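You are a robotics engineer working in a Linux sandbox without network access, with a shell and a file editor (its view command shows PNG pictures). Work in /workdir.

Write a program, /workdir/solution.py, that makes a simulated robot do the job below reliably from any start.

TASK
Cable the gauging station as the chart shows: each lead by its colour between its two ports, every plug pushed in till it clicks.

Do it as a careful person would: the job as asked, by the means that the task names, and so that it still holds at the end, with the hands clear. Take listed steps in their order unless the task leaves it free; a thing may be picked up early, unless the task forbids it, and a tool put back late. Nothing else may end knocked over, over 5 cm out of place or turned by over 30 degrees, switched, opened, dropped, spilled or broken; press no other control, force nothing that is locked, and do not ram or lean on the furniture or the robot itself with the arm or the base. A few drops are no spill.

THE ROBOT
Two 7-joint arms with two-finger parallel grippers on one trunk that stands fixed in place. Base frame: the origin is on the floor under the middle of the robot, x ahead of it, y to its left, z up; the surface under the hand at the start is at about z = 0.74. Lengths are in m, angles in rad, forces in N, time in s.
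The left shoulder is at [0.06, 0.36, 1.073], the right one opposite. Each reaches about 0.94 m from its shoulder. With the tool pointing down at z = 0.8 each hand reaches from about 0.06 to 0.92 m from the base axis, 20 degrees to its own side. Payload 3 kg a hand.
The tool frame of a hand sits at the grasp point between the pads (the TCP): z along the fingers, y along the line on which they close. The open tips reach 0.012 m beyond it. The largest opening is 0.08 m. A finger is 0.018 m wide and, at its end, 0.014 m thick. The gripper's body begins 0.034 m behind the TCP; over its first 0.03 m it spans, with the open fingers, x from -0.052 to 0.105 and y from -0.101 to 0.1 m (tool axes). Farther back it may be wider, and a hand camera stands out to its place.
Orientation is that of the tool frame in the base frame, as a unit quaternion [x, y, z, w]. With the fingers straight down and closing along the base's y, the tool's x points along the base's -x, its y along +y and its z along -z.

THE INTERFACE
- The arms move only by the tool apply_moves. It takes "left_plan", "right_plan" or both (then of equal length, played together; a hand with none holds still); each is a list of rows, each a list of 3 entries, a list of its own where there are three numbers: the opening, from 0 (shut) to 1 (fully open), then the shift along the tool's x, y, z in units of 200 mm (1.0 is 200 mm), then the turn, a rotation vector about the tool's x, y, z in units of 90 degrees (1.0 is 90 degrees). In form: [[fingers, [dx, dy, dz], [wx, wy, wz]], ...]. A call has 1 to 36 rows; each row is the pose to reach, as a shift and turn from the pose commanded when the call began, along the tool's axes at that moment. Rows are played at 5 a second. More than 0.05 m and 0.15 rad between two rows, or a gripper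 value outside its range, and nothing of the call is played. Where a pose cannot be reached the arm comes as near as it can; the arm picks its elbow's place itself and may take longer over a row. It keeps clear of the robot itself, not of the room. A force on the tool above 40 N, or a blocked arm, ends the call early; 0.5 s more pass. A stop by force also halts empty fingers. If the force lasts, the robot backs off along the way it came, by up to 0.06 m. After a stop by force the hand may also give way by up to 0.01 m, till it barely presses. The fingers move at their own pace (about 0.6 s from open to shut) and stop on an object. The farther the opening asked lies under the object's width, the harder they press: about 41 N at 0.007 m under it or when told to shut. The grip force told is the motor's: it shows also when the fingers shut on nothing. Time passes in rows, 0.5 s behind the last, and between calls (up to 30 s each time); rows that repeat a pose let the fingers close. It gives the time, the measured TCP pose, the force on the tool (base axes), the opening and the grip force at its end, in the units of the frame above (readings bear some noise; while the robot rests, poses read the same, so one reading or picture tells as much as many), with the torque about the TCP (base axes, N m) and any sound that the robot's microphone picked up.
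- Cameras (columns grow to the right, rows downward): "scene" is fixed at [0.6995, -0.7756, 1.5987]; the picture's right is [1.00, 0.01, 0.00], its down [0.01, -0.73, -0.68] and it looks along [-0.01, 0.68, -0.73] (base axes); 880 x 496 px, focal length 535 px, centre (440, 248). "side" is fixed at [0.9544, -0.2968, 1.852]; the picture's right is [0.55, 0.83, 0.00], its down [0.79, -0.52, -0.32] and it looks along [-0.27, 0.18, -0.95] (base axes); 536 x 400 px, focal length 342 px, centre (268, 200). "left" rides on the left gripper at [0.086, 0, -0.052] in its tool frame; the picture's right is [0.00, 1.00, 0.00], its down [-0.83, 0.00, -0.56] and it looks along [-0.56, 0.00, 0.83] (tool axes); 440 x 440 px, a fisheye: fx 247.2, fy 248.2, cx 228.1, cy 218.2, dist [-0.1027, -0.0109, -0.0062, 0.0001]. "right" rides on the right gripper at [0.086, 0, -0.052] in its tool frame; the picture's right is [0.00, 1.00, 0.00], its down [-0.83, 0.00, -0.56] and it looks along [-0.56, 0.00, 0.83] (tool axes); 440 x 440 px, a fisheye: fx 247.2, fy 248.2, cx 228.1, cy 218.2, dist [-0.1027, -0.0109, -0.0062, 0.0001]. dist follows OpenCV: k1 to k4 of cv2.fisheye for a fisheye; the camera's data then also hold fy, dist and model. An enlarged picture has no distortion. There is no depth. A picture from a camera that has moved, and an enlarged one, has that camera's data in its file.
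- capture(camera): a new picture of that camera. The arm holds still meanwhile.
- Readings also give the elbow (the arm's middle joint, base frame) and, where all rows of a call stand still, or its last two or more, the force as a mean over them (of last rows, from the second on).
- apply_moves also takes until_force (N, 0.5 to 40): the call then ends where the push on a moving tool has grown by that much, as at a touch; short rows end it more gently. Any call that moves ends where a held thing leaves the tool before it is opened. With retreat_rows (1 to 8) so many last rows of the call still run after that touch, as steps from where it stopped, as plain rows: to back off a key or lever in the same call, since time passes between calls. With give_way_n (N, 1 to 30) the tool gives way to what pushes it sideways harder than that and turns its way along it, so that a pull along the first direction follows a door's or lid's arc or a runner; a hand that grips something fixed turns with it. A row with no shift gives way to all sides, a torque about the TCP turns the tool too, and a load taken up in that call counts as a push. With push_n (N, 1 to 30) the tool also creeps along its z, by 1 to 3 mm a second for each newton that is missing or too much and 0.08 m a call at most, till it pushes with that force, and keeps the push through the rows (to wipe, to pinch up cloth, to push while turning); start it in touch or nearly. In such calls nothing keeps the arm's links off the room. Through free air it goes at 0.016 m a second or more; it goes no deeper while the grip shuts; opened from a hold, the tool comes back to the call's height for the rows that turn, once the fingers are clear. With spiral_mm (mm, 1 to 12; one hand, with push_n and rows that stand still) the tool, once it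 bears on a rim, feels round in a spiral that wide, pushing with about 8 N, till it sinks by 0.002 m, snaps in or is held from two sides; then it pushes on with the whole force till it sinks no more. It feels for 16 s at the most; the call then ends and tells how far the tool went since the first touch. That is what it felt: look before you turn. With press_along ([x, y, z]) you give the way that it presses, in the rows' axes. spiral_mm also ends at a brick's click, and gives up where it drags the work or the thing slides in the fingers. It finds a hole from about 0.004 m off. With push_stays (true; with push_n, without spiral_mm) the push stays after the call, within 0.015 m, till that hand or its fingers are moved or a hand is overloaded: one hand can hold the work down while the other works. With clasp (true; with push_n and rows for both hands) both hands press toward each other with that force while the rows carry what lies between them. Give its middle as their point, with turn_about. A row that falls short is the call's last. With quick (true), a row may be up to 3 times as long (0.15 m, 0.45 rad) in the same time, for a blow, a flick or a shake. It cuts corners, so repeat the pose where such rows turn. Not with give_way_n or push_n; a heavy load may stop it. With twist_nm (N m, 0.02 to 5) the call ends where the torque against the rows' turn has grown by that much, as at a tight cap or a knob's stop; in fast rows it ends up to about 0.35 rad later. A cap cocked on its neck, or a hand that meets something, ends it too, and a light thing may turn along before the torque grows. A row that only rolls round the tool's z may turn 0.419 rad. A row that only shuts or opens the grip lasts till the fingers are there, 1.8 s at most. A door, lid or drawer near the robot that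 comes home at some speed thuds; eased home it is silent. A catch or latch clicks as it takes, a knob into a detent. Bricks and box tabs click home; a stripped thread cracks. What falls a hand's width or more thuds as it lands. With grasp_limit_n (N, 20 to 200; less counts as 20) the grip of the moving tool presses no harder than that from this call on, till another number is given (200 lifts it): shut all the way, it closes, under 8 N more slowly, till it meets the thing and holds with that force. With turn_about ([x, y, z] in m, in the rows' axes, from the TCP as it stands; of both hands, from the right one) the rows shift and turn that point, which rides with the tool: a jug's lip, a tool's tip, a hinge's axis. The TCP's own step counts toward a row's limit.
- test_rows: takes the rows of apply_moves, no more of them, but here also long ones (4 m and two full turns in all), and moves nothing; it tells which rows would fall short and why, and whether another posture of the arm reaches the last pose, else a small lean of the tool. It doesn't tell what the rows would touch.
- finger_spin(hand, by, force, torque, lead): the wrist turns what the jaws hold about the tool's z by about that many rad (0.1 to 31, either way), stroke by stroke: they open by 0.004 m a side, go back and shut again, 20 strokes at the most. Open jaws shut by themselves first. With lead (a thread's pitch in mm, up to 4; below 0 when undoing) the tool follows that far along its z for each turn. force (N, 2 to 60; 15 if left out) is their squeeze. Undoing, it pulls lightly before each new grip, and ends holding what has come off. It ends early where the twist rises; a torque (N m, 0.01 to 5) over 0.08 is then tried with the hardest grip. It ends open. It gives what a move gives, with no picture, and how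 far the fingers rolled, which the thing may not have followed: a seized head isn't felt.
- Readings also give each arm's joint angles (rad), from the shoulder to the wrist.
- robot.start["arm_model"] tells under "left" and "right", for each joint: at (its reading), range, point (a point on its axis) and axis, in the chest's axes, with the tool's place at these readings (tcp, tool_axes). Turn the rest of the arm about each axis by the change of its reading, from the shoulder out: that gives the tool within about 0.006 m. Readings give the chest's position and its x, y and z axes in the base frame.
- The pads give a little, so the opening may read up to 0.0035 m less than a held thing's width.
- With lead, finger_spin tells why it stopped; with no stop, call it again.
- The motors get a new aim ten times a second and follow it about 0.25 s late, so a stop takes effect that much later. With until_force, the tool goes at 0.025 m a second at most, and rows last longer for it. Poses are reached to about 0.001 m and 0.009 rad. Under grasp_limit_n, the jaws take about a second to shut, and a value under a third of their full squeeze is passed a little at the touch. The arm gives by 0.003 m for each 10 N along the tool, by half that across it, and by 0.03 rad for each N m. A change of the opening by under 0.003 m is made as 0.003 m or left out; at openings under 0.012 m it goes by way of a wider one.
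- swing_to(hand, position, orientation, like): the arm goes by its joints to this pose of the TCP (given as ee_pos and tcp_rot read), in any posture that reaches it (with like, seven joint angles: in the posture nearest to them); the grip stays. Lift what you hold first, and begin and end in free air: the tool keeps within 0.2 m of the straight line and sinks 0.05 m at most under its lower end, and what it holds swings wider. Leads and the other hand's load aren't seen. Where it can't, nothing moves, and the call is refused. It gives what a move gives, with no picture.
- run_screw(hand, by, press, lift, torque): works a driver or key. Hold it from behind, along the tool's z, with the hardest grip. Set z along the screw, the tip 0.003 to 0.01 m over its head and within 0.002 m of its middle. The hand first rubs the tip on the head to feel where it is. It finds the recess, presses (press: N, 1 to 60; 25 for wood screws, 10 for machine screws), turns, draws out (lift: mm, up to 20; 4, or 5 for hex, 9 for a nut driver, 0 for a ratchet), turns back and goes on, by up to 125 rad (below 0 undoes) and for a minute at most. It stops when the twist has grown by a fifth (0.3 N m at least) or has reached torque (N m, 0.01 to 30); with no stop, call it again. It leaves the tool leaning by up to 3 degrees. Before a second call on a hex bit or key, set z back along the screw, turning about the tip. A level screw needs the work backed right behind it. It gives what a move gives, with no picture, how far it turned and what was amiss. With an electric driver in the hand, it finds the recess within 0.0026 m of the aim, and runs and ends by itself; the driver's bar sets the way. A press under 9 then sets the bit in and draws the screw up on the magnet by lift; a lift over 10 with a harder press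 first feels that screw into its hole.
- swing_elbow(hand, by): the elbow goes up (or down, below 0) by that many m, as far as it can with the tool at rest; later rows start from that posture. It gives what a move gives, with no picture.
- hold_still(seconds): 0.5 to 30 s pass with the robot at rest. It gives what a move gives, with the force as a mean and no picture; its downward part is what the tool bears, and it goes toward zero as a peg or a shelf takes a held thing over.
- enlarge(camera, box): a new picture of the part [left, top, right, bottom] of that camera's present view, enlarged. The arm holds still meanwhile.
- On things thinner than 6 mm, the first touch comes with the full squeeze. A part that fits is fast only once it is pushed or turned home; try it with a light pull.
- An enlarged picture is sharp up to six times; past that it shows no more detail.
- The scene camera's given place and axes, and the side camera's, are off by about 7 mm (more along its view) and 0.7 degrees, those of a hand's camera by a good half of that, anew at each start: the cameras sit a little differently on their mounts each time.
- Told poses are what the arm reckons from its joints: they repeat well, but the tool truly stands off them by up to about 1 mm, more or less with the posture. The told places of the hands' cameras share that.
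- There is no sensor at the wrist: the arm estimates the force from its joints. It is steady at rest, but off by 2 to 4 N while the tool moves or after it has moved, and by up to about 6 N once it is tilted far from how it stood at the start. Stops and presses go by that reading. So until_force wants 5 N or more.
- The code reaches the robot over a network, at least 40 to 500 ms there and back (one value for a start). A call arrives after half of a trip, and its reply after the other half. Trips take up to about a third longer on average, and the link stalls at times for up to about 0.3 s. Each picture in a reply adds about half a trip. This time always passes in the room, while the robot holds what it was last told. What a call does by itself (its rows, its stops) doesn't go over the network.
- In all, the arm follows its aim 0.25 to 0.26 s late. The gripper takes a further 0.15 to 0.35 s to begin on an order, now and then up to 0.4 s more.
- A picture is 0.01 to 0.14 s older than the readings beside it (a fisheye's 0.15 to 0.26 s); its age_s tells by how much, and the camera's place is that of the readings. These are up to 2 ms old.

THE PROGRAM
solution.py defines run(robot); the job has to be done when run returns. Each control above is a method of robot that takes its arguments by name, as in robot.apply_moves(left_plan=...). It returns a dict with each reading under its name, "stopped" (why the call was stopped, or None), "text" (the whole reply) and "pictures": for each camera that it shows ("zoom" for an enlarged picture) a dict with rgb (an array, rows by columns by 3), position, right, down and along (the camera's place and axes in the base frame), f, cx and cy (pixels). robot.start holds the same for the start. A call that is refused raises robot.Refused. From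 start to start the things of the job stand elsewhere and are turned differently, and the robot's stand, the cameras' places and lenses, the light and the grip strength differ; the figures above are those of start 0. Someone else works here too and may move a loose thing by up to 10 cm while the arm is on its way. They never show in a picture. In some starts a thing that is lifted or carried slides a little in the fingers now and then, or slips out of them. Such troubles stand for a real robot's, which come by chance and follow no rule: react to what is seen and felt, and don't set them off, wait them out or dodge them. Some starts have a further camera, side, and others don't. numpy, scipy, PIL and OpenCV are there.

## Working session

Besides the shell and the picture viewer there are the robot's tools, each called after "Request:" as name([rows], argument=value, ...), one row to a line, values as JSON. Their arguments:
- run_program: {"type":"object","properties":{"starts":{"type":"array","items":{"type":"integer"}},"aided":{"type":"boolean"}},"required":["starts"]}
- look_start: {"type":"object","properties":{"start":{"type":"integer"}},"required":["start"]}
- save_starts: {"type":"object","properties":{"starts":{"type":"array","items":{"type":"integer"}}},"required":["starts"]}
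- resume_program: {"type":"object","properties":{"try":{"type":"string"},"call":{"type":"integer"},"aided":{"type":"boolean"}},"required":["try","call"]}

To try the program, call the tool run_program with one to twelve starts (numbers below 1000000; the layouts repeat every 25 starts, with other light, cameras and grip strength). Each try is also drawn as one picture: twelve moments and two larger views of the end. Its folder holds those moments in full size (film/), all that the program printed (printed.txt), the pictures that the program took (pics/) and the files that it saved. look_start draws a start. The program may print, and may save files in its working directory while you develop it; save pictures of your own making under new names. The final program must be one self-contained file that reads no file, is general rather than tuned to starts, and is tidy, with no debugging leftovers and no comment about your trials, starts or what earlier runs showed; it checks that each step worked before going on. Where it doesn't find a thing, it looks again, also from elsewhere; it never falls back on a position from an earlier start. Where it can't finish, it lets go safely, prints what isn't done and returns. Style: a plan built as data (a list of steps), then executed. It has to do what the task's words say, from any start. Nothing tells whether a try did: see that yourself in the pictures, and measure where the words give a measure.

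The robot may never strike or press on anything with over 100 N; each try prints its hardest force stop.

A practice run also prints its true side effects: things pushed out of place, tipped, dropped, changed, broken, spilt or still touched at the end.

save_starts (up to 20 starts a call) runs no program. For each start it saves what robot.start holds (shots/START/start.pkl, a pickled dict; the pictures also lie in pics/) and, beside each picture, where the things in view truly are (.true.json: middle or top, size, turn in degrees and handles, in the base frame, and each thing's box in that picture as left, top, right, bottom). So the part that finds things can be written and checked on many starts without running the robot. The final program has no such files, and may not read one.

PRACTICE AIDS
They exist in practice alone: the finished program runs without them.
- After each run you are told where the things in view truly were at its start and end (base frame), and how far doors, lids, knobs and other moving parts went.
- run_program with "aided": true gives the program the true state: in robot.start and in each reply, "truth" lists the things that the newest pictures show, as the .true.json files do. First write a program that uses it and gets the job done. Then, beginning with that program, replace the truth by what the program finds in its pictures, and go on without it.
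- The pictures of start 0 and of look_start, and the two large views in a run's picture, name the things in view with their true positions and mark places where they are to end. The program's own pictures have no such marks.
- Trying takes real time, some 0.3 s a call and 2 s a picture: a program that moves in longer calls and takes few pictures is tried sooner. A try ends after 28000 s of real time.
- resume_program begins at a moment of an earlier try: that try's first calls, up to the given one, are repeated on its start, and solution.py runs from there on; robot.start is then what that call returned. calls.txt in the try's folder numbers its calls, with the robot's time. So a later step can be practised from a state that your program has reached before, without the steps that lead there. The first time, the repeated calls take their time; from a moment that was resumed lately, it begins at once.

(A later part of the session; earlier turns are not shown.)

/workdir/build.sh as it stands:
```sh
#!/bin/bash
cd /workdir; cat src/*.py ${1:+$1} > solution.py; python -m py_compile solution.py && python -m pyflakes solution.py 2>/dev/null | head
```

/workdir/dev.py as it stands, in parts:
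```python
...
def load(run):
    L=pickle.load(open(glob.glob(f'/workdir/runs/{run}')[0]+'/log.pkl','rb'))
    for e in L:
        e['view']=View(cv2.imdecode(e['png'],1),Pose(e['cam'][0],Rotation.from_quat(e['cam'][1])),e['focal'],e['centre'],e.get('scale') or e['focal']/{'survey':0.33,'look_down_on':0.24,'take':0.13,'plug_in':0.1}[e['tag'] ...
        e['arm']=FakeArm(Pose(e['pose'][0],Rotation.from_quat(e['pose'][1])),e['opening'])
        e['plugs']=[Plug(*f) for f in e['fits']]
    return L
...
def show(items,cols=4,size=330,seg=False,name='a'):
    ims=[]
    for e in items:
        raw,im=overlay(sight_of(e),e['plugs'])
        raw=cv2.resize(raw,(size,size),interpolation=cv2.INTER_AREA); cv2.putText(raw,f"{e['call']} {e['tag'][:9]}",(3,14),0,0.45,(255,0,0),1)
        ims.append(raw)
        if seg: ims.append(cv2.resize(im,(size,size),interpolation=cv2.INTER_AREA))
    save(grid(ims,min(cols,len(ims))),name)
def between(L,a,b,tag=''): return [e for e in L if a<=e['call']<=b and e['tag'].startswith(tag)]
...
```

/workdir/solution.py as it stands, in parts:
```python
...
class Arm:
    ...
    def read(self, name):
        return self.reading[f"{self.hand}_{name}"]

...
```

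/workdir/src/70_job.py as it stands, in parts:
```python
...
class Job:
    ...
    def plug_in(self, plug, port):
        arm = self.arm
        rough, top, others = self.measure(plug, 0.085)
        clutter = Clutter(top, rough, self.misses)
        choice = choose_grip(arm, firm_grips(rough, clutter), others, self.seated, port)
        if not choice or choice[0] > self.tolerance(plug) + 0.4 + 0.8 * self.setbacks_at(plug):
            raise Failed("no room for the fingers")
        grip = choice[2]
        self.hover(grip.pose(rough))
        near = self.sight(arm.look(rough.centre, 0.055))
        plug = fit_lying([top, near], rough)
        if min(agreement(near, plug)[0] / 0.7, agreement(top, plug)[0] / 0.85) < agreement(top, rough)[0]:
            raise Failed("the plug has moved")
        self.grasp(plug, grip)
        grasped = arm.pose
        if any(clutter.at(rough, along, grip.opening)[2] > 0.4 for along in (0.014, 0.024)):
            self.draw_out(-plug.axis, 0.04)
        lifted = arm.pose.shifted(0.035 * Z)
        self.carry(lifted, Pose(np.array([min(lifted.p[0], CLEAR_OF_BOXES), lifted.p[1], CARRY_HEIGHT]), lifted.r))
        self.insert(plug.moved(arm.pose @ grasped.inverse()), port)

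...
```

```bash
cd /workdir && cut -c1-150 runs/022_start3/trace.txt | grep -v "seat [rgy]\|seat black" | head -60
```

```text
2 PICK plug_in RUN-OUT left blue[-223.7 32.8 7.2] y168 t0.0 c0.0 loose 1/1 views 1 t 772
5   fit1 blue[-222.8 32.5 7.2] y168 t0.0 agree [0.95 0.73] err[-1.8 4.4 -1.4] tilt 90
8   fit2 blue[-222.5 31.0 7.6] y165 t-2.1 agree [0.91 0.46] err[-1.4 2.9 -0.9] tilt 90
8   FAILED in plug_in the plug has moved op 79.7 [-218.4 31.3 63.3]
8 NOTE Trying again: the plug has moved.
13 PICK plug_in RUN-OUT left blue[-223.8 32.8 7.2] y168 t0.0 c0.8 loose 1/1 views 1 t 795
15   fit1 blue[-222.7 32.4 7.2] y168 t0.0 agree [0.95 0.74] err[-1.7 4.3 -1.4] tilt 90
18   fit2 blue[-222.4 31.1 7.6] y165 t-1.9 agree [0.9  0.48] err[-1.4 3.0 -0.9] tilt 90
18   grip s-5 lean-0 pitch0 op26 gap1.5 depth6.0 
22   off [-0.4 0.0 0.3] op 14.2
27   held d [-3.7 2.4 1.7] tip [-3.7 2.3 1.8] t0.2 agree [0.97 0.9 ] err[-2.7 3.5 0.4] tilt 92
30    ! row 3: sank went: [0.0085, 0.0002, 0.0009] heard: snap F [-2. -1. -3.]
37   seat blue [0.6 1.9 0.0] [0.95 0.  ]
39   seat blue [-0.3 1.4 0.0] [0.96 0.  ]
41    !  right hand out of reach, approached as far as the arm can: row 9 (row 9: joint 2, 4 at its end (1 is at the shoulder); short by 0. F [-0. -3.
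41   FAILED in look_down the right hand was held up op 79.9 [226.7 -284.3 268.8]
41 NOTE Trying again: the right hand was held up.
44   seat blue [0.3 1.6 0.0] [0.95 0.  ]
46   seat blue [-0.3 1.4 0.0] [0.96 0.  ]
48    !  right hand out of reach, approached as far as the arm can: row 9 (row 9: joint 2, 4 at its end (1 is at the shoulder); short by 0. F [-1. -2.
48   FAILED in look_down the right hand was held up op 79.9 [225.2 -281.3 267.7]
48 NOTE Trying again: the right hand was held up.
51   seat blue [0.7 1.8 0.0] [0.95 0.  ]
53   seat blue [-0.2 1.4 0.0] [0.96 0.  ]
55    !  right hand out of reach, approached as far as the arm can: row 9 (row 9: joint 2, 4 at its end (1 is at the shoulder); short by 0. F [-1. -2.
55   FAILED in look_down the right hand was held up op 79.9 [226.5 -285.0 266.4]
55 NOTE Trying again: the right hand was held up.
58   seat blue [0.3 1.4 0.0] [0.95 0.  ]
60   seat blue [-0.4 1.5 0.0] [0.96 0.  ]
62    !  right hand out of reach, approached as far as the arm can: row 9 (row 9: joint 2, 4 at its end (1 is at the shoulder); short by 0. F [-2. -0.
62   FAILED in look_down the right hand was held up op 79.9 [225.1 -283.6 268.2]
62 NOTE Trying again: the right hand was held up.
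65   seat blue [0.5 1.8 0.0] [0.95 0.  ]
67   seat blue [-0.5 1.4 0.0] [0.96 0.  ]
69    !  right hand out of reach, approached as far as the arm can: row 9 (row 9: joint 2, 4 at its end (1 is at the shoulder); short by 0. F [ 0. -2.
69   FAILED in look_down the right hand was held up op 79.9 [225.1 -283.0 268.6]
69 NOTE Trying again: the right hand was held up.
72   seat blue [0.4 1.6 0.0] [0.95 0.  ]
74   seat blue [0.0 1.5 0.0] [0.96 0.  ]
76    !  right hand out of reach, approached as far as the arm can: row 9 (row 9: joint 2, 4 at its end (1 is at the shoulder); short by 0. F [-1.  0.
76   FAILED in look_down the right hand was held up op 79.9 [226.9 -283.2 264.9]
76 NOTE Trying again: the right hand was held up.
79   seat blue [0.4 1.6 0.0] [0.95 0.  ]
81   seat blue [-0.3 1.4 0.0] [0.96 0.  ]
83    !  right hand out of reach, approached as far as the arm can: row 9 (row 9: joint 2, 4 at its end (1 is at the shoulder); short by 0. F [-1. -2.
83   FAILED in look_down the right hand was held up op 79.9 [225.3 -281.0 266.7]
83 NOTE Trying again: the right hand was held up.
86   seat blue [-0.3 1.8 0.0] [0.95 0.  ]
88   seat blue [-0.8 1.0 0.0] [0.96 0.  ]
90    !  right hand out of reach, approached as far as the arm can: row 9 (row 9: joint 2, 4 at its end (1 is at the shoulder); short by 0. F [-2. -1.
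90   FAILED in look_down the right hand was held up op 79.9 [225.8 -284.3 268.6]
90 NOTE Trying again: the right hand was held up.
93   seat blue [0.4 1.6 0.0] [0.95 0.  ]
95   seat blue [-0.7 1.3 0.0] [0.96 0.  ]
97    !  right hand out of reach, approached as far as the arm can: row 9 (row 9: joint 2, 4 at its end (1 is at the shoulder); short by 0. F [-2. -2.
97   FAILED in look_down the right hand was held up op 79.9 [226.3 -282.4 266.5]
97 NOTE Trying again: the right hand was held up.
100   seat blue [0.9 1.9 0.0] [0.95 0.  ]
102   seat blue [-0.8 1.4 0.0] [0.96 0.  ]
104    !  right hand out of reach, approached as far as the arm can: row 9 (row 9: joint 2, 4 at its end (1 is at the shoulder); short by 0. F [ 0. -1
```

```bash
cd /workdir && sed -i 's|agreement(top, plug)\[0\] / 0.85|agreement(top, plug)[0] / 0.8|' src/70_job.py && awk 'length>120{print FILENAME":"FNR": "length}' src/*.py; python -m pyflakes --version; python -m pycodestyle --version; ./build.sh; python - <<'E'
import ast,collections
t=ast.parse(open('solution.py').read())
defs=set();used=collections.Counter()
for n in ast.walk(t):
    if isinstance(n,(ast.FunctionDef,ast.ClassDef)): defs.add(n.name)
    if isinstance(n,ast.Name):
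        if isinstance(n.ctx,ast.Store): defs.add(n.id)
        else: used[n.id]+=1
    if isinstance(n,ast.Attribute):
        if isinstance(n.ctx,ast.Store): defs.add(n.attr)
        else: used[n.attr]+=1
    if isinstance(n,ast.alias): defs.add(n.asname or n.name)
print([d for d in defs if not used[d]])
E
```

```text
src/15_shapes.py:36: 123
src/20_arm.py:32: 121
src/20_arm.py:67: 129
src/20_arm.py:139: 122
src/40_plugs.py:34: 123
src/50_grips.py:34: 122
src/50_grips.py:97: 127
src/50_grips.py:116: 122
src/50_grips.py:119: 127
src/50_grips.py:133: 129
src/70_job.py:92: 127
src/70_job.py:94: 131
src/70_job.py:109: 127
src/70_job.py:144: 128
src/70_job.py:156: 122
src/70_job.py:172: 121
src/70_job.py:194: 122
src/70_job.py:216: 132
src/70_job.py:226: 127
src/70_job.py:230: 123
src/70_job.py:273: 132
src/70_job.py:305: 125
src/70_job.py:312: 121
src/70_job.py:388: 127
['__init__', '_', '__matmul__']
python3.13: No module named pyflakes
python3.13: No module named pycodestyle
```

```bash
cd /workdir && ./build.sh dev_log.py
```

```text
(no output)
```

Request:
run_program(starts=[28,31,34,39,40,41,35,37])

```text
start 28: the program ran to its end; ended at 760 s after 334 calls; force stops 0; side effects: none; picture: runs/023_start28/film.png
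truly, at the start (base frame, m): red lead middle [0.632, 0.209, 0.747]; red plug middle [0.637, 0.056, 0.747], turned 22.0 degrees; red plug middle [0.675, 0.074, 0.747], turned 21.0 degrees; yellow lead middle [0.746, 0.361, 0.744]; yellow plug middle [0.704, 0.222, 0.747], turned -21.0 degrees; yellow plug middle [0.744, 0.209, 0.747], turned -23.0 degrees; blue lead middle [0.664, 0.278, 0.743]; blue plug middle [0.573, 0.158, 0.747], turned -33.0 degrees; blue plug middle [0.609, 0.138, 0.747], turned -37.0 degrees; green lead middle [0.585, -0.231, 0.743]; green plug middle [0.584, -0.08, 0.747], turned -10.0 degrees; green plug middle [0.626, -0.085, 0.747], turned -10.0 degrees; black lead middle [0.75, -0.164, 0.743]; black plug middle [0.698, -0.034, 0.747], turned 29.0 degrees; black plug middle [0.734, -0.012, 0.747], turned 29.0 degrees
truly, at the end (base frame, m): red lead middle [0.647, 0.21, 0.755]; red plug middle [0.759, 0.031, 0.774], turned -90.0 degrees; red plug middle [0.76, 0.335, 0.774], turned -31.0 degrees; yellow lead middle [0.638, 0.187, 0.756]; yellow plug middle [0.76, 0.285, 0.774], turned -88.0 degrees; yellow plug middle [0.76, 0.127, 0.774], turned 34.0 degrees; blue lead middle [0.626, 0.161, 0.756]; blue plug middle [0.76, 0.235, 0.774], turned 90.0 degrees; blue plug middle [0.76, 0.078, 0.774], turned 78.0 degrees; green lead middle [0.626, -0.097, 0.756]; green plug middle [0.76, -0.175, 0.774], turned 147.0 degrees; green plug middle [0.76, -0.018, 0.774], turned -82.0 degrees; black lead middle [0.707, -0.228, 0.757]; black plug middle [0.76, -0.066, 0.774], turned 68.0 degrees; black plug middle [0.76, -0.295, 0.774], turned -89.0 degrees
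seated 10 calls 334 real 468

start 31: the program ran to its end; ended at 1070 s after 418 calls; force stops 0; side effects: none; picture: runs/023_start31/film.png
truly, at the start (base frame, m): red lead middle [0.661, 0.245, 0.744]; red plug middle [0.618, 0.104, 0.747], turned -4.0 degrees; red plug middle [0.659, 0.089, 0.747], turned -13.0 degrees; yellow lead middle [0.669, 0.332, 0.746]; yellow plug middle [0.714, 0.189, 0.748], turned 108.0 degrees; yellow plug middle [0.753, 0.206, 0.747], turned 23.0 degrees; blue lead middle [0.573, 0.408, 0.743]; blue plug middle [0.542, 0.271, 0.747], turned 3.0 degrees; blue plug middle [0.583, 0.249, 0.747], turned -4.0 degrees; green lead middle [0.547, -0.257, 0.743]; green plug middle [0.553, -0.106, 0.747], turned -13.0 degrees; green plug middle [0.594, -0.114, 0.747], turned -13.0 degrees; black lead middle [0.682, -0.238, 0.743]; black plug middle [0.687, -0.087, 0.747], turned -12.0 degrees; black plug middle [0.728, -0.094, 0.747], turned -12.0 degrees
truly, at the end (base frame, m): red lead middle [0.671, 0.177, 0.762]; red plug middle [0.759, 0.031, 0.773], turned -12.0 degrees; red plug middle [0.759, 0.334, 0.774], turned -84.0 degrees; yellow lead middle [0.647, 0.202, 0.764]; yellow plug middle [0.76, 0.285, 0.774], turned 10.0 degrees; yellow plug middle [0.76, 0.126, 0.774], turned 90.0 degrees; blue lead middle [0.624, 0.167, 0.756]; blue plug middle [0.76, 0.235, 0.774], turned -5.0 degrees; blue plug middle [0.76, 0.078, 0.774], turned -37.0 degrees; green lead middle [0.665, -0.163, 0.769]; green plug middle [0.76, -0.175, 0.774], turned -114.0 degrees; green plug middle [0.76, -0.019, 0.774], turned -87.0 degrees; black lead middle [0.626, -0.179, 0.755]; black plug middle [0.76, -0.066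, 0.774], turned -136.0 degrees; black plug middle [0.76, -0.294, 0.774], turned -92.0 degrees
seated 10 calls 418 real 637

start 34: the program ran to its end; ended at 625 s after 280 calls; force stops 0; side effects: none; picture: runs/023_start34/film.png
truly, at the start (base frame, m): red lead middle [0.685, 0.191, 0.743]; red plug middle [0.693, 0.041, 0.747], turned 8.0 degrees; red plug middle [0.734, 0.049, 0.747], turned 8.0 degrees; yellow lead middle [0.695, 0.311, 0.744]; yellow plug middle [0.682, 0.161, 0.747], turned 2.0 degrees; yellow plug middle [0.723, 0.163, 0.747], turned 0.0 degrees; blue lead middle [0.605, 0.242, 0.743]; blue plug middle [0.558, 0.099, 0.747], turned -13.0 degrees; blue plug middle [0.599, 0.091, 0.747], turned -13.0 degrees; green lead middle [0.661, -0.232, 0.745]; green plug middle [0.576, -0.107, 0.747], turned 37.0 degrees; green plug middle [0.613, -0.089, 0.748], turned 116.0 degrees; black lead middle [0.615, -0.227, 0.744]; black plug middle [0.677, -0.088, 0.747], turned -110.0 degrees; black plug middle [0.713, -0.112, 0.748], turned 57.0 degrees
truly, at the end (base frame, m): red lead middle [0.687, 0.203, 0.764]; red plug middle [0.76, 0.03, 0.774], turned -90.0 degrees; red plug middle [0.76, 0.335, 0.774], turned -88.0 degrees; yellow lead middle [0.616, 0.207, 0.755]; yellow plug middle [0.76, 0.126, 0.774], turned -78.0 degrees; yellow plug middle [0.76, 0.285, 0.774], turned -34.0 degrees; blue lead middle [0.626, 0.163, 0.758]; blue plug middle [0.76, 0.235, 0.774], turned -44.0 degrees; blue plug middle [0.76, 0.078, 0.774], turned -159.0 degrees; green lead middle [0.628, -0.105, 0.758]; green plug middle [0.76, -0.175, 0.774], turned 34.0 degrees; green plug middle [0.76, -0.018, 0.774], turned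 12.0 degrees; black lead middle [0.623, -0.173, 0.754]; black plug middle [0.76, -0.066, 0.774], turned 88.0 degrees; black plug middle [0.76, -0.295, 0.774], turned -91.0 degrees
seated 10 calls 280 real 351

start 39: the program ran to its end; ended at 857 s after 403 calls; force stops 0; side effects: none; picture: runs/023_start39/film.png
truly, at the start (base frame, m): red lead middle [0.6, 0.237, 0.746]; red plug middle [0.573, 0.091, 0.747], turned -7.0 degrees; red plug middle [0.615, 0.087, 0.747], turned -9.0 degrees; yellow lead middle [0.669, 0.192, 0.743]; yellow plug middle [0.701, 0.045, 0.747], turned 18.0 degrees; yellow plug middle [0.741, 0.059, 0.747], turned 16.0 degrees; blue lead middle [0.628, 0.348, 0.744]; blue plug middle [0.578, 0.205, 0.747], turned -14.0 degrees; blue plug middle [0.62, 0.198, 0.747], turned 58.0 degrees; green lead middle [0.678, -0.178, 0.748]; green plug middle [0.595, -0.054, 0.747], turned 21.0 degrees; green plug middle [0.633, -0.035, 0.747], turned 24.0 degrees; black lead middle [0.644, -0.29, 0.743]; black plug middle [0.696, -0.148, 0.747], turned -32.0 degrees; black plug middle [0.733, -0.168, 0.747], turned -37.0 degrees
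truly, at the end (base frame, m): red lead middle [0.666, 0.182, 0.756]; red plug middle [0.76, 0.335, 0.774], turned -39.0 degrees; red plug middle [0.76, 0.03, 0.774], turned 28.0 degrees; yellow lead middle [0.627, 0.198, 0.759]; yellow plug middle [0.76, 0.285, 0.774], turned -77.0 degrees; yellow plug middle [0.76, 0.126, 0.773], turned -80.0 degrees; blue lead middle [0.626, 0.171, 0.755]; blue plug middle [0.76, 0.235, 0.773], turned 18.0 degrees; blue plug middle [0.76, 0.078, 0.774], turned 91.0 degrees; green lead middle [0.639, -0.13, 0.759]; green plug middle [0.76, -0.175, 0.774], turned -96.0 degrees; green plug middle [0.76, -0.018, 0.774], turned 77.0 degrees; black lead middle [0.641, -0.175, 0.759]; black plug middle [0.76, -0.295, 0.774], turned -91.0 degrees; black plug middle [0.76, -0.066, 0.774], turned -98.0 degrees
seated 10 calls 403 real 486

start 40: the program ran to its end; ended at 1121 s after 524 calls; force stops 0; side effects: none; picture: runs/023_start40/film.png
truly, at the start (base frame, m): red lead middle [0.616, 0.204, 0.743]; red plug middle [0.667, 0.062, 0.747], turned 22.0 degrees; red plug middle [0.704, 0.081, 0.747], turned 24.0 degrees; yellow lead middle [0.71, 0.346, 0.743]; yellow plug middle [0.716, 0.195, 0.747], turned 7.0 degrees; yellow plug middle [0.757, 0.202, 0.747], turned 7.0 degrees; blue lead middle [0.537, 0.354, 0.744]; blue plug middle [0.557, 0.204, 0.747], turned 15.0 degrees; blue plug middle [0.598, 0.215, 0.748], turned 96.0 degrees; green lead middle [0.614, -0.232, 0.743]; green plug middle [0.585, -0.083, 0.747], turned 0.0 degrees; green plug middle [0.627, -0.081, 0.747], turned 0.0 degrees; black lead middle [0.687, -0.192, 0.743]; black plug middle [0.68, -0.041, 0.747], turned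 -8.0 degrees; black plug middle [0.722, -0.045, 0.747], turned -8.0 degrees
truly, at the end (base frame, m): red lead middle [0.635, 0.191, 0.756]; red plug middle [0.76, 0.031, 0.774], turned 32.0 degrees; red plug middle [0.76, 0.335, 0.774], turned -85.0 degrees; yellow lead middle [0.628, 0.205, 0.753]; yellow plug middle [0.76, 0.285, 0.774], turned -47.0 degrees; yellow plug middle [0.76, 0.126, 0.774], turned -86.0 degrees; blue lead middle [0.636, 0.144, 0.755]; blue plug middle [0.76, 0.235, 0.774], turned 92.0 degrees; blue plug middle [0.76, 0.078, 0.774], turned 85.0 degrees; green lead middle [0.626, -0.097, 0.755]; green plug middle [0.76, -0.175, 0.774], turned 88.0 degrees; green plug middle [0.76, -0.018, 0.774], turned 69.0 degrees; black lead middle [0.622, -0.18, 0.757]; black plug middle [0.76, -0.066, 0.774], turned 0.0 degrees; black plug middle [0.76, -0.295, 0.774], turned -90.0 degrees
seated 10 calls 524 real 611

start 41: the program ran to its end; ended at 1186 s after 444 calls; force stops 0; side effects: none; picture: runs/023_start41/film.png
truly, at the start (base frame, m): red lead middle [0.68, 0.22, 0.744]; red plug middle [0.636, 0.077, 0.747], turned -12.0 degrees; red plug middle [0.677, 0.071, 0.747], turned -12.0 degrees; yellow lead middle [0.722, 0.379, 0.744]; yellow plug middle [0.704, 0.233, 0.747], turned -15.0 degrees; yellow plug middle [0.745, 0.225, 0.747], turned 1.0 degrees; blue lead middle [0.64, 0.344, 0.744]; blue plug middle [0.563, 0.212, 0.747], turned -29.0 degrees; blue plug middle [0.602, 0.199, 0.747], turned -26.0 degrees; green lead middle [0.553, -0.257, 0.743]; green plug middle [0.575, -0.107, 0.747], turned -19.0 degrees; green plug middle [0.615, -0.119, 0.747], turned -19.0 degrees; black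 lead middle [0.678, -0.272, 0.743]; black plug middle [0.705, -0.124, 0.747], turned -21.0 degrees; black plug middle [0.745, -0.137, 0.747], turned -21.0 degrees
truly, at the end (base frame, m): red lead middle [0.637, 0.196, 0.754]; red plug middle [0.76, 0.031, 0.773], turned -31.0 degrees; red plug middle [0.76, 0.336, 0.774], turned 57.0 degrees; yellow lead middle [0.715, 0.191, 0.757]; yellow plug middle [0.76, 0.126, 0.774], turned -90.0 degrees; yellow plug middle [0.76, 0.285, 0.774], turned -90.0 degrees; blue lead middle [0.636, 0.17, 0.757]; blue plug middle [0.76, 0.235, 0.774], turned 16.0 degrees; blue plug middle [0.76, 0.078, 0.774], turned 90.0 degrees; green lead middle [0.626, -0.097, 0.755]; green plug middle [0.76, -0.175, 0.774], turned 79.0 degrees; green plug middle [0.76, -0.018, 0.774], turned -91.0 degrees; black lead middle [0.638, -0.18, 0.756]; black plug middle [0.76, -0.295, 0.774], turned -91.0 degrees; black plug middle [0.76, -0.066, 0.773], turned -97.0 degrees
seated 10 calls 444 real 645

start 35: the program ran to its end; ended at 619 s after 287 calls; force stops 0; side effects: none; picture: runs/023_start35/film.png
truly, at the start (base frame, m): red lead middle [0.658, 0.201, 0.744]; red plug middle [0.655, 0.051, 0.747], turned 3.0 degrees; red plug middle [0.697, 0.055, 0.747], turned 3.0 degrees; yellow lead middle [0.665, 0.283, 0.746]; yellow plug middle [0.655, 0.13, 0.747], turned 11.0 degrees; yellow plug middle [0.695, 0.142, 0.747], turned 16.0 degrees; blue lead middle [0.637, 0.364, 0.743]; blue plug middle [0.577, 0.226, 0.747], turned -19.0 degrees; blue plug middle [0.617, 0.214, 0.747], turned -18.0 degrees; green lead middle [0.551, -0.294, 0.743]; green plug middle [0.59, -0.148, 0.747], turned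 -26.0 degrees; green plug middle [0.629, -0.164, 0.747], turned -27.0 degrees; black lead middle [0.671, -0.163, 0.743]; black plug middle [0.578, -0.041, 0.747], turned 14.0 degrees; black plug middle [0.618, -0.029, 0.747], turned 14.0 degrees
truly, at the end (base frame, m): red lead middle [0.663, 0.196, 0.765]; red plug middle [0.76, 0.03, 0.774], turned 59.0 degrees; red plug middle [0.76, 0.335, 0.774], turned -90.0 degrees; yellow lead middle [0.62, 0.228, 0.757]; yellow plug middle [0.76, 0.126, 0.774], turned -175.0 degrees; yellow plug middle [0.76, 0.285, 0.774], turned -74.0 degrees; blue lead middle [0.647, 0.2, 0.761]; blue plug middle [0.76, 0.235, 0.774], turned 46.0 degrees; blue plug middle [0.76, 0.078, 0.774], turned -79.0 degrees; green lead middle [0.615, -0.098, 0.756]; green plug middle [0.76, -0.018, 0.774], turned 51.0 degrees; green plug middle [0.76, -0.175, 0.774], turned 19.0 degrees; black lead middle [0.722, -0.212, 0.755]; black plug middle [0.76, -0.295, 0.774], turned -20.0 degrees; black plug middle [0.76, -0.066, 0.774], turned -6.0 degrees
seated 10 calls 287 real 342

start 37: the program ran to its end; ended at 913 s after 393 calls; force stops 0; side effects: none; picture: runs/023_start37/film.png
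truly, at the start (base frame, m): red lead middle [0.658, 0.22, 0.743]; red plug middle [0.637, 0.07, 0.747], turned -2.0 degrees; red plug middle [0.679, 0.07, 0.747], turned -2.0 degrees; yellow lead middle [0.734, 0.1, 0.743]; yellow plug middle [0.668, -0.031, 0.747], turned -30.0 degrees; yellow plug middle [0.705, -0.05, 0.747], turned -30.0 degrees; blue lead middle [0.535, 0.141, 0.742]; blue plug middle [0.559, -0.008, 0.747], turned 16.0 degrees; blue plug middle [0.599, 0.004, 0.747], turned 15.0 degrees; green lead middle [0.568, -0.382, 0.743]; green plug middle [0.565, -0.231, 0.747], turned -9.0 degrees; green plug middle [0.606, -0.236, 0.747], turned -9.0 degrees; black lead middle [0.646, -0.345, 0.743]; black plug middle [0.66, -0.194, 0.747], turned -16.0 degrees; black plug middle [0.701, -0.204, 0.747], turned -16.0 degrees
truly, at the end (base frame, m): red lead middle [0.638, 0.088, 0.756]; red plug middle [0.76, -0.07, 0.773], turned 75.0 degrees; red plug middle [0.76, 0.235, 0.773], turned 14.0 degrees; yellow lead middle [0.716, 0.146, 0.756]; yellow plug middle [0.76, 0.026, 0.774], turned -95.0 degrees; yellow plug middle [0.76, 0.185, 0.774], turned -89.0 degrees; blue lead middle [0.625, 0.063, 0.756]; blue plug middle [0.76, 0.135, 0.774], turned 49.0 degrees; blue plug middle [0.76, -0.021, 0.774], turned -87.0 degrees; green lead middle [0.657, -0.257, 0.765]; green plug middle [0.76, -0.275, 0.774], turned 140.0 degrees; green plug middle [0.76, -0.118, 0.774], turned -89.0 degrees; black lead middle [0.625, -0.276, 0.757]; black plug middle [0.76, -0.166, 0.774], turned 99.0 degrees; black plug middle [0.76, -0.394, 0.774], turned -91.0 degrees
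seated 10 calls 393 real 491
```

```bash
cd /workdir && cat > tally.py <<'E'
import sys,glob,re,collections
for pat in sys.argv[1:]:
  for d in sorted(glob.glob(f'/workdir/runs/{pat}*')):
    t=open(d+'/trace.txt').read(); c=collections.Counter()
    for l in t.splitlines():
        m=re.search(r'PICK (\w+)',l)
        if m: c[m[1]]+=1
        m=re.search(r'FAILED in (\w+) (.*?) op',l)
        if m: c['F:'+m[1]+':'+m[2].split()[-1]+'@'+l.split()[0]]+=1
        for w in ('pop','thud','PUSH_AGAIN','left the tool','40 N','reach'):
            if w in l: c[w+'@'+l.split()[0]]+=1
    S=[float(re.findall(r'-?[0-9.]+',l)[1]) for l in t.splitlines() if ' seat ' in l][-10:]
    C=[l.split('margin ')[1] for l in t.splitlines() if 'chart [' in l]
    print(d.split('/')[-1],' '.join(f'{k}={v}' if v>1 or '@' not in k else k for k,v in c.items()),'| seat',min(S,default=9),'chart',*C)
E
python tally.py 019 023
```

```text
019_start13 plug_in=10 shift=1 | seat 0.4 chart 0.32 0.21
019_start18 plug_in=12 sweep=2 shift=3 F:grasp:something@244 F:grasp:plug@276 | seat 0.1 chart 0.32 0.16
019_start19 plug_in=10 sweep=1 shift=1 | seat 0.6 chart 0.32 0.19
019_start20 plug_in=11 F:grasp:something@69 sweep=2 shift=1 thud@304 PUSH_AGAIN@361 | seat 0.0 chart 0.34 0.20
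019_start21 plug_in=11 left the tool@243 F:carry:up@243 | seat 0.7 chart 0.33 0.21
019_start22 shift=1 plug_in=12 40 N@115 F:grasp:plug@141 sweep=1 F:insert:click@267 | seat -0.2 chart 0.32 0.20
019_start23 plug_in=11 shift=4 F:grasp:plug@265 F:carry:up@320 PUSH_AGAIN@377 | seat -0.1 chart 0.34 0.21
019_start24 plug_in=10 | seat 1.1 chart 0.32 0.20
023_start28 plug_in=11 sweep=1 F:insert:click@276 | seat 0.1 chart 0.33 0.21
023_start31 plug_in=13 reach@126 left the tool@145 F:carry:up@145 sweep=2 shift=4 F:plug_in:moved@349 F:grasp:plug@380 | seat -0.1 chart 0.33 0.20
023_start34 plug_in=10 | seat 0.2 chart 0.33 0.20
023_start35 plug_in=10 | seat 0.3 chart 0.34 0.20
023_start37 plug_in=12 F:plug_in:fingers@234 shift=3 F:plug_in:fingers@267 PUSH_AGAIN@371 | seat -0.2 chart 0.33 0.15
023_start39 plug_in=10 shift=3 F:measure:moved@287 | seat 0.2 chart 0.32 0.20
023_start40 plug_in=10 sweep=1 shift=8 F:grasp:something@290 F:grasp:something@314 F:grasp:something@338 F:grasp:something@362 F:grasp:something@386 F:carry:up@413 F:carry:up@435 PUSH_AGAIN@490 PUSH_AGAIN@499 | seat -0.0 chart 0.33 0.18
023_start41 plug_in=10 sweep=2 shift=5 PUSH_AGAIN@399 PUSH_AGAIN@421 | seat -0.2 chart 0.35 0.19
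```

```bash
cd /workdir && awk '$1>=282 && $1<=470' runs/023_start40/trace.txt | grep -v "seat\|NOTE" | cut -c1-130; grep -B3 -A3 "reach" runs/023_start31/trace.txt | cut -c1-210; cat > t7.py <<E
from dev import *
L=load('023_start40'); S=between(L,260,470,'measure')+between(L,440,470,'survey')[:1]; show(S[:10],cols=5,size=270)
E
python t7.py
```

```text
283 PICK shift  right blue[-39.1 200.7 7.2] y3 t0.0 c5.4 loose 1/1 views 2 t 606
285   fit1 blue[-42.0 201.0 7.2] y3 t0.0 agree [0.93 0.64] 
287   grip s0 lean-0 pitch15 op20 gap0.0 depth0.7 [-152.5 188.7 2.2]
290    ! row 11: touch  F [-1. -2.  1.]
290   FAILED in grasp the fingers met something op 19.4 [-152.9 189.4 18.2]
307 PICK shift  right blue[-34.5 202.1 7.2] y4 t0.0 c5.9 loose 1/1 views 7 t 649
309   fit1 blue[-38.5 202.4 7.2] y4 t0.0 agree [0.94 0.7 ] 
311   grip s0 lean-0 pitch15 op26 gap0.0 depth0.7 [-148.9 188.4 2.2]
314    ! row 12: touch  F [-1. -1.  1.]
314   FAILED in grasp the fingers met something op 26.2 [-149.3 188.1 17.8]
331 PICK shift  right blue[-34.0 202.2 7.2] y4 t0.0 c6.7 loose 1/1 views 7 t 693
333   fit1 blue[-37.9 202.9 7.2] y4 t0.0 agree [0.93 0.7 ] 
335   grip s0 lean-0 pitch15 op26 gap0.0 depth0.7 [-148.8 190.2 2.2]
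338    ! row 12: touch  F [ 0. -1.  2.]
338   FAILED in grasp the fingers met something op 25.8 [-149.7 190.4 19.8]
355 PICK shift  right blue[-34.0 202.1 7.2] y4 t0.0 c7.4 loose 1/1 views 7 t 738
357   fit1 blue[-37.0 203.1 7.2] y5 t0.0 agree [0.94 0.78] 
359   grip s0 lean-0 pitch15 op26 gap0.0 depth0.7 [-147.7 189.5 2.2]
362    ! row 12: touch  F [ 0. -1.  1.]
362   FAILED in grasp the fingers met something op 25.8 [-147.5 189.9 18.1]
379 PICK shift  right blue[-36.8 203.4 7.2] y6 t0.0 c8.9 loose 1/1 views 7 t 780
381   fit1 blue[-36.5 203.9 7.2] y6 t0.0 agree [0.94 0.84] 
383   grip s0 lean-0 pitch15 op26 gap0.0 depth0.7 [-146.9 189.1 2.2]
386    ! row 12: touch  F [ 0. -3.  0.]
386   FAILED in grasp the fingers met something op 26.2 [-147.2 189.7 17.3]
403 PICK shift  left blue[-34.0 203.7 7.2] y6 t0.0 c8.9 loose 1/1 views 7 t 824
406   fit1 blue[-36.3 203.3 7.2] y4 t0.0 agree [0.88 0.  ] 
408   grip s0 lean-0 pitch15 op26 gap1.5 depth4.2 [-23.4 204.3 7.2]
412   off [-0.2 -0.2 0.4] op 13.9
412   draw_out 0.05
412   spot [-106.9 103.1 16.8]
413    ! row 5: touch  F [-2. -1. -2.]
413   FAILED in carry the left hand was held up op 13.9 [-24.8 204.1 26.0]
426 PICK shift  left blue[-125.7 240.7 7.2] y31 t0.0 c3.9 loose 1/1 views 3 t 872
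428   fit1 blue[-124.1 237.6 7.2] y25 t0.0 agree [0.58 0.9 ] 
430   grip s0 lean-0 pitch0 op26 gap4.8 depth2.4 [-144.0 228.4 7.2]
434   off [0.4 0.2 0.3] op 17.3
434   draw_out 0.05
435    ! row 5: touch  F [7. 2. 3.]
435   FAILED in carry the left hand was held up op 17.3 [-151.2 225.5 22.9]
441 PICK shift  left blue[-133.2 246.2 7.2] y37 t0.0 c4.5 loose 1/1 views 1 t 904
443   fit1 blue[-134.1 245.2 7.2] y37 t0.0 agree [0.93 0.51] 
445   grip s0 lean-0 pitch0 op26 gap4.8 depth2.4 [-151.8 232.0 7.2]
449   off [0.8 1.0 0.3] op 13.9
449   draw_out 0.05
450   spot [-210.0 236.4 18.3]
459 PICK plug_in CH 2 left blue[-200.3 258.3 7.2] y83 t0.0 c1.3 loose 1/1 views 1 t 944
461   fit1 blue[-200.5 256.6 7.2] y83 t0.0 agree [0.96 0.58] 
464   fit2 blue[-200.0 256.5 7.9] y84 t-1.4 agree [0.93 0.61] 
464   grip s-5 lean-0 pitch0 op26 gap4.8 depth3.0 
468   off [0.0 0.2 0.5] op 13.9
115   grip s1 lean-0 pitch0 op20 gap1.5 depth7.0 
119   off [-0.1 1.2 1.4] op 14.0
123   held d [1.5 1.9 0.3] tip [1.0 2.0 6.0] t11.0 agree [0.91 0.99] 
126    ! row 3: sank right hand out of reach, approached as far as the arm can: row 3 (row 3: the arm is stretched; short by 0.0 m and 0.0 rad) went: [0.0084, 0.0001, 0.0008] heard: snap F [-1.  1.  3.]
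134 PICK plug_in LENGTH left yellow[-66.0 157.4 7.2] y-64 t0.0 c2.4 loose 6/6 views 2 t 326
137   fit1 yellow[-65.0 157.6 7.2] y-64 t0.0 agree [0.94 0.85] 
140   fit2 yellow[-65.0 157.7 7.8] y-64 t-1.8 agree [0.96 0.84] 
```

View /workdir/v/a.png

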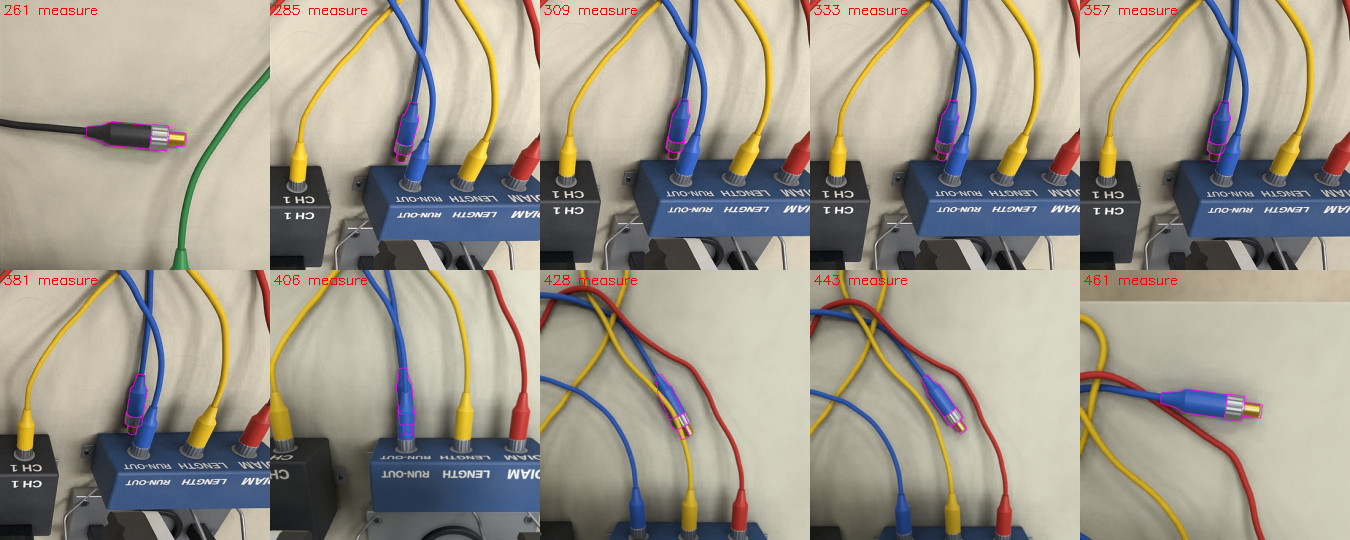

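```bash
cd /workdir && for s in 40 41 37; do echo == $s; grep -n "PUSH_AGAIN" -A4 runs/023_start$s/trace.txt | grep -v "grip\|^--" | cut -d- -f2- | cut -c1-110; grep " seat " runs/023_start$s/trace.txt | awk '{printf "%s:%s%s ", $1,substr($3,1,3),$4}'; echo; done
```

```text
== 40
20.9 253.6 34.1] y0 t0.0
497   off [-0.2 0.3 0.5] op 13.9
498    !  went: [0.0014, 0.0002, 0.0009] F [-9.  5.  0.]
OUT blue[-20.8 204.2 34.1] y0 t0.0
508   off [0.3 -0.0 0.3] op 14.3
509    !  went: [0.002, 0.0, -0.0002] F [-10.   2.   1.]
516   seat red [-0.0 -0.5 0.0] [0.96 0.  ]
483:red[0.1 483:yel[-1.4 483:blu[-1.3 485:yel[1.2 485:blu[1.5 485:red[0.8 488:gre[1.7 488:bla[2.0 490:gre[1.6 490:bla[2.3 516:red[-0.0 516:yel[0.4 516:blu[0.6 518:yel[1.3 518:blu[1.8 518:red[0.6 521:gre[2.2 521:bla[2.2 523:gre[1.2 523:bla[2.0 
== 41
20.1 1.2 34.1] y0 t0.0
406   off [-0.6 -1.5 0.8] op 13.9
407    !  went: [0.0001, 0.0003, 0.0] F [-6. -3.  2.]
414   seat red [-0.3 -0.5 0.0] [0.96 0.  ]
19.8 304.5 34.1] y0 t0.0
428   off [0.3 -0.3 -0.3] op 13.9
429    !  went: [0.0001, 0.0001, 0.0] F [-6. -3. -2.]
436   seat red [0.1 -0.1 0.0] [0.96 0.  ]
392:red[-0.0 392:yel[0.1 392:blu[0.3 394:yel[1.2 394:blu[1.1 394:red[-0.6 397:gre[0.9 397:bla[1.1 399:gre[0.2 399:bla[1.2 414:red[-0.3 414:yel[0.0 414:blu[0.4 416:yel[1.1 416:blu[1.5 416:red[0.1 419:gre[1.4 419:bla[1.3 421:gre[0.4 421:bla[1.2 436:red[0.1 436:yel[0.5 436:blu[0.5 438:yel[0.9 438:blu[1.2 438:red[-0.2 441:gre[1.0 441:bla[1.5 443:gre[0.2 443:bla[1.0 
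== 37
20.6 -48.1 34.1] y0 t0.0
377   off [0.6 0.0 0.3] op 14.0
378    !  went: [0.0013, 0.0002, -0.0001] F [-6.  1.  0.]
385   seat red [0.6 0.3 0.0] [0.95 0.  ]
364:red[1.1 364:yel[1.1 364:blu[1.3 366:yel[0.7 366:blu[0.5 366:red[0.1 369:gre[-1.1 369:bla[1.1 371:gre[0.3 371:bla[0.9 385:red[0.6 385:yel[0.9 385:blu[0.8 387:yel[0.6 387:blu[0.2 387:red[-0.2 390:gre[0.9 390:bla[1.4 392:gre[0.6 392:bla[1.3 
```

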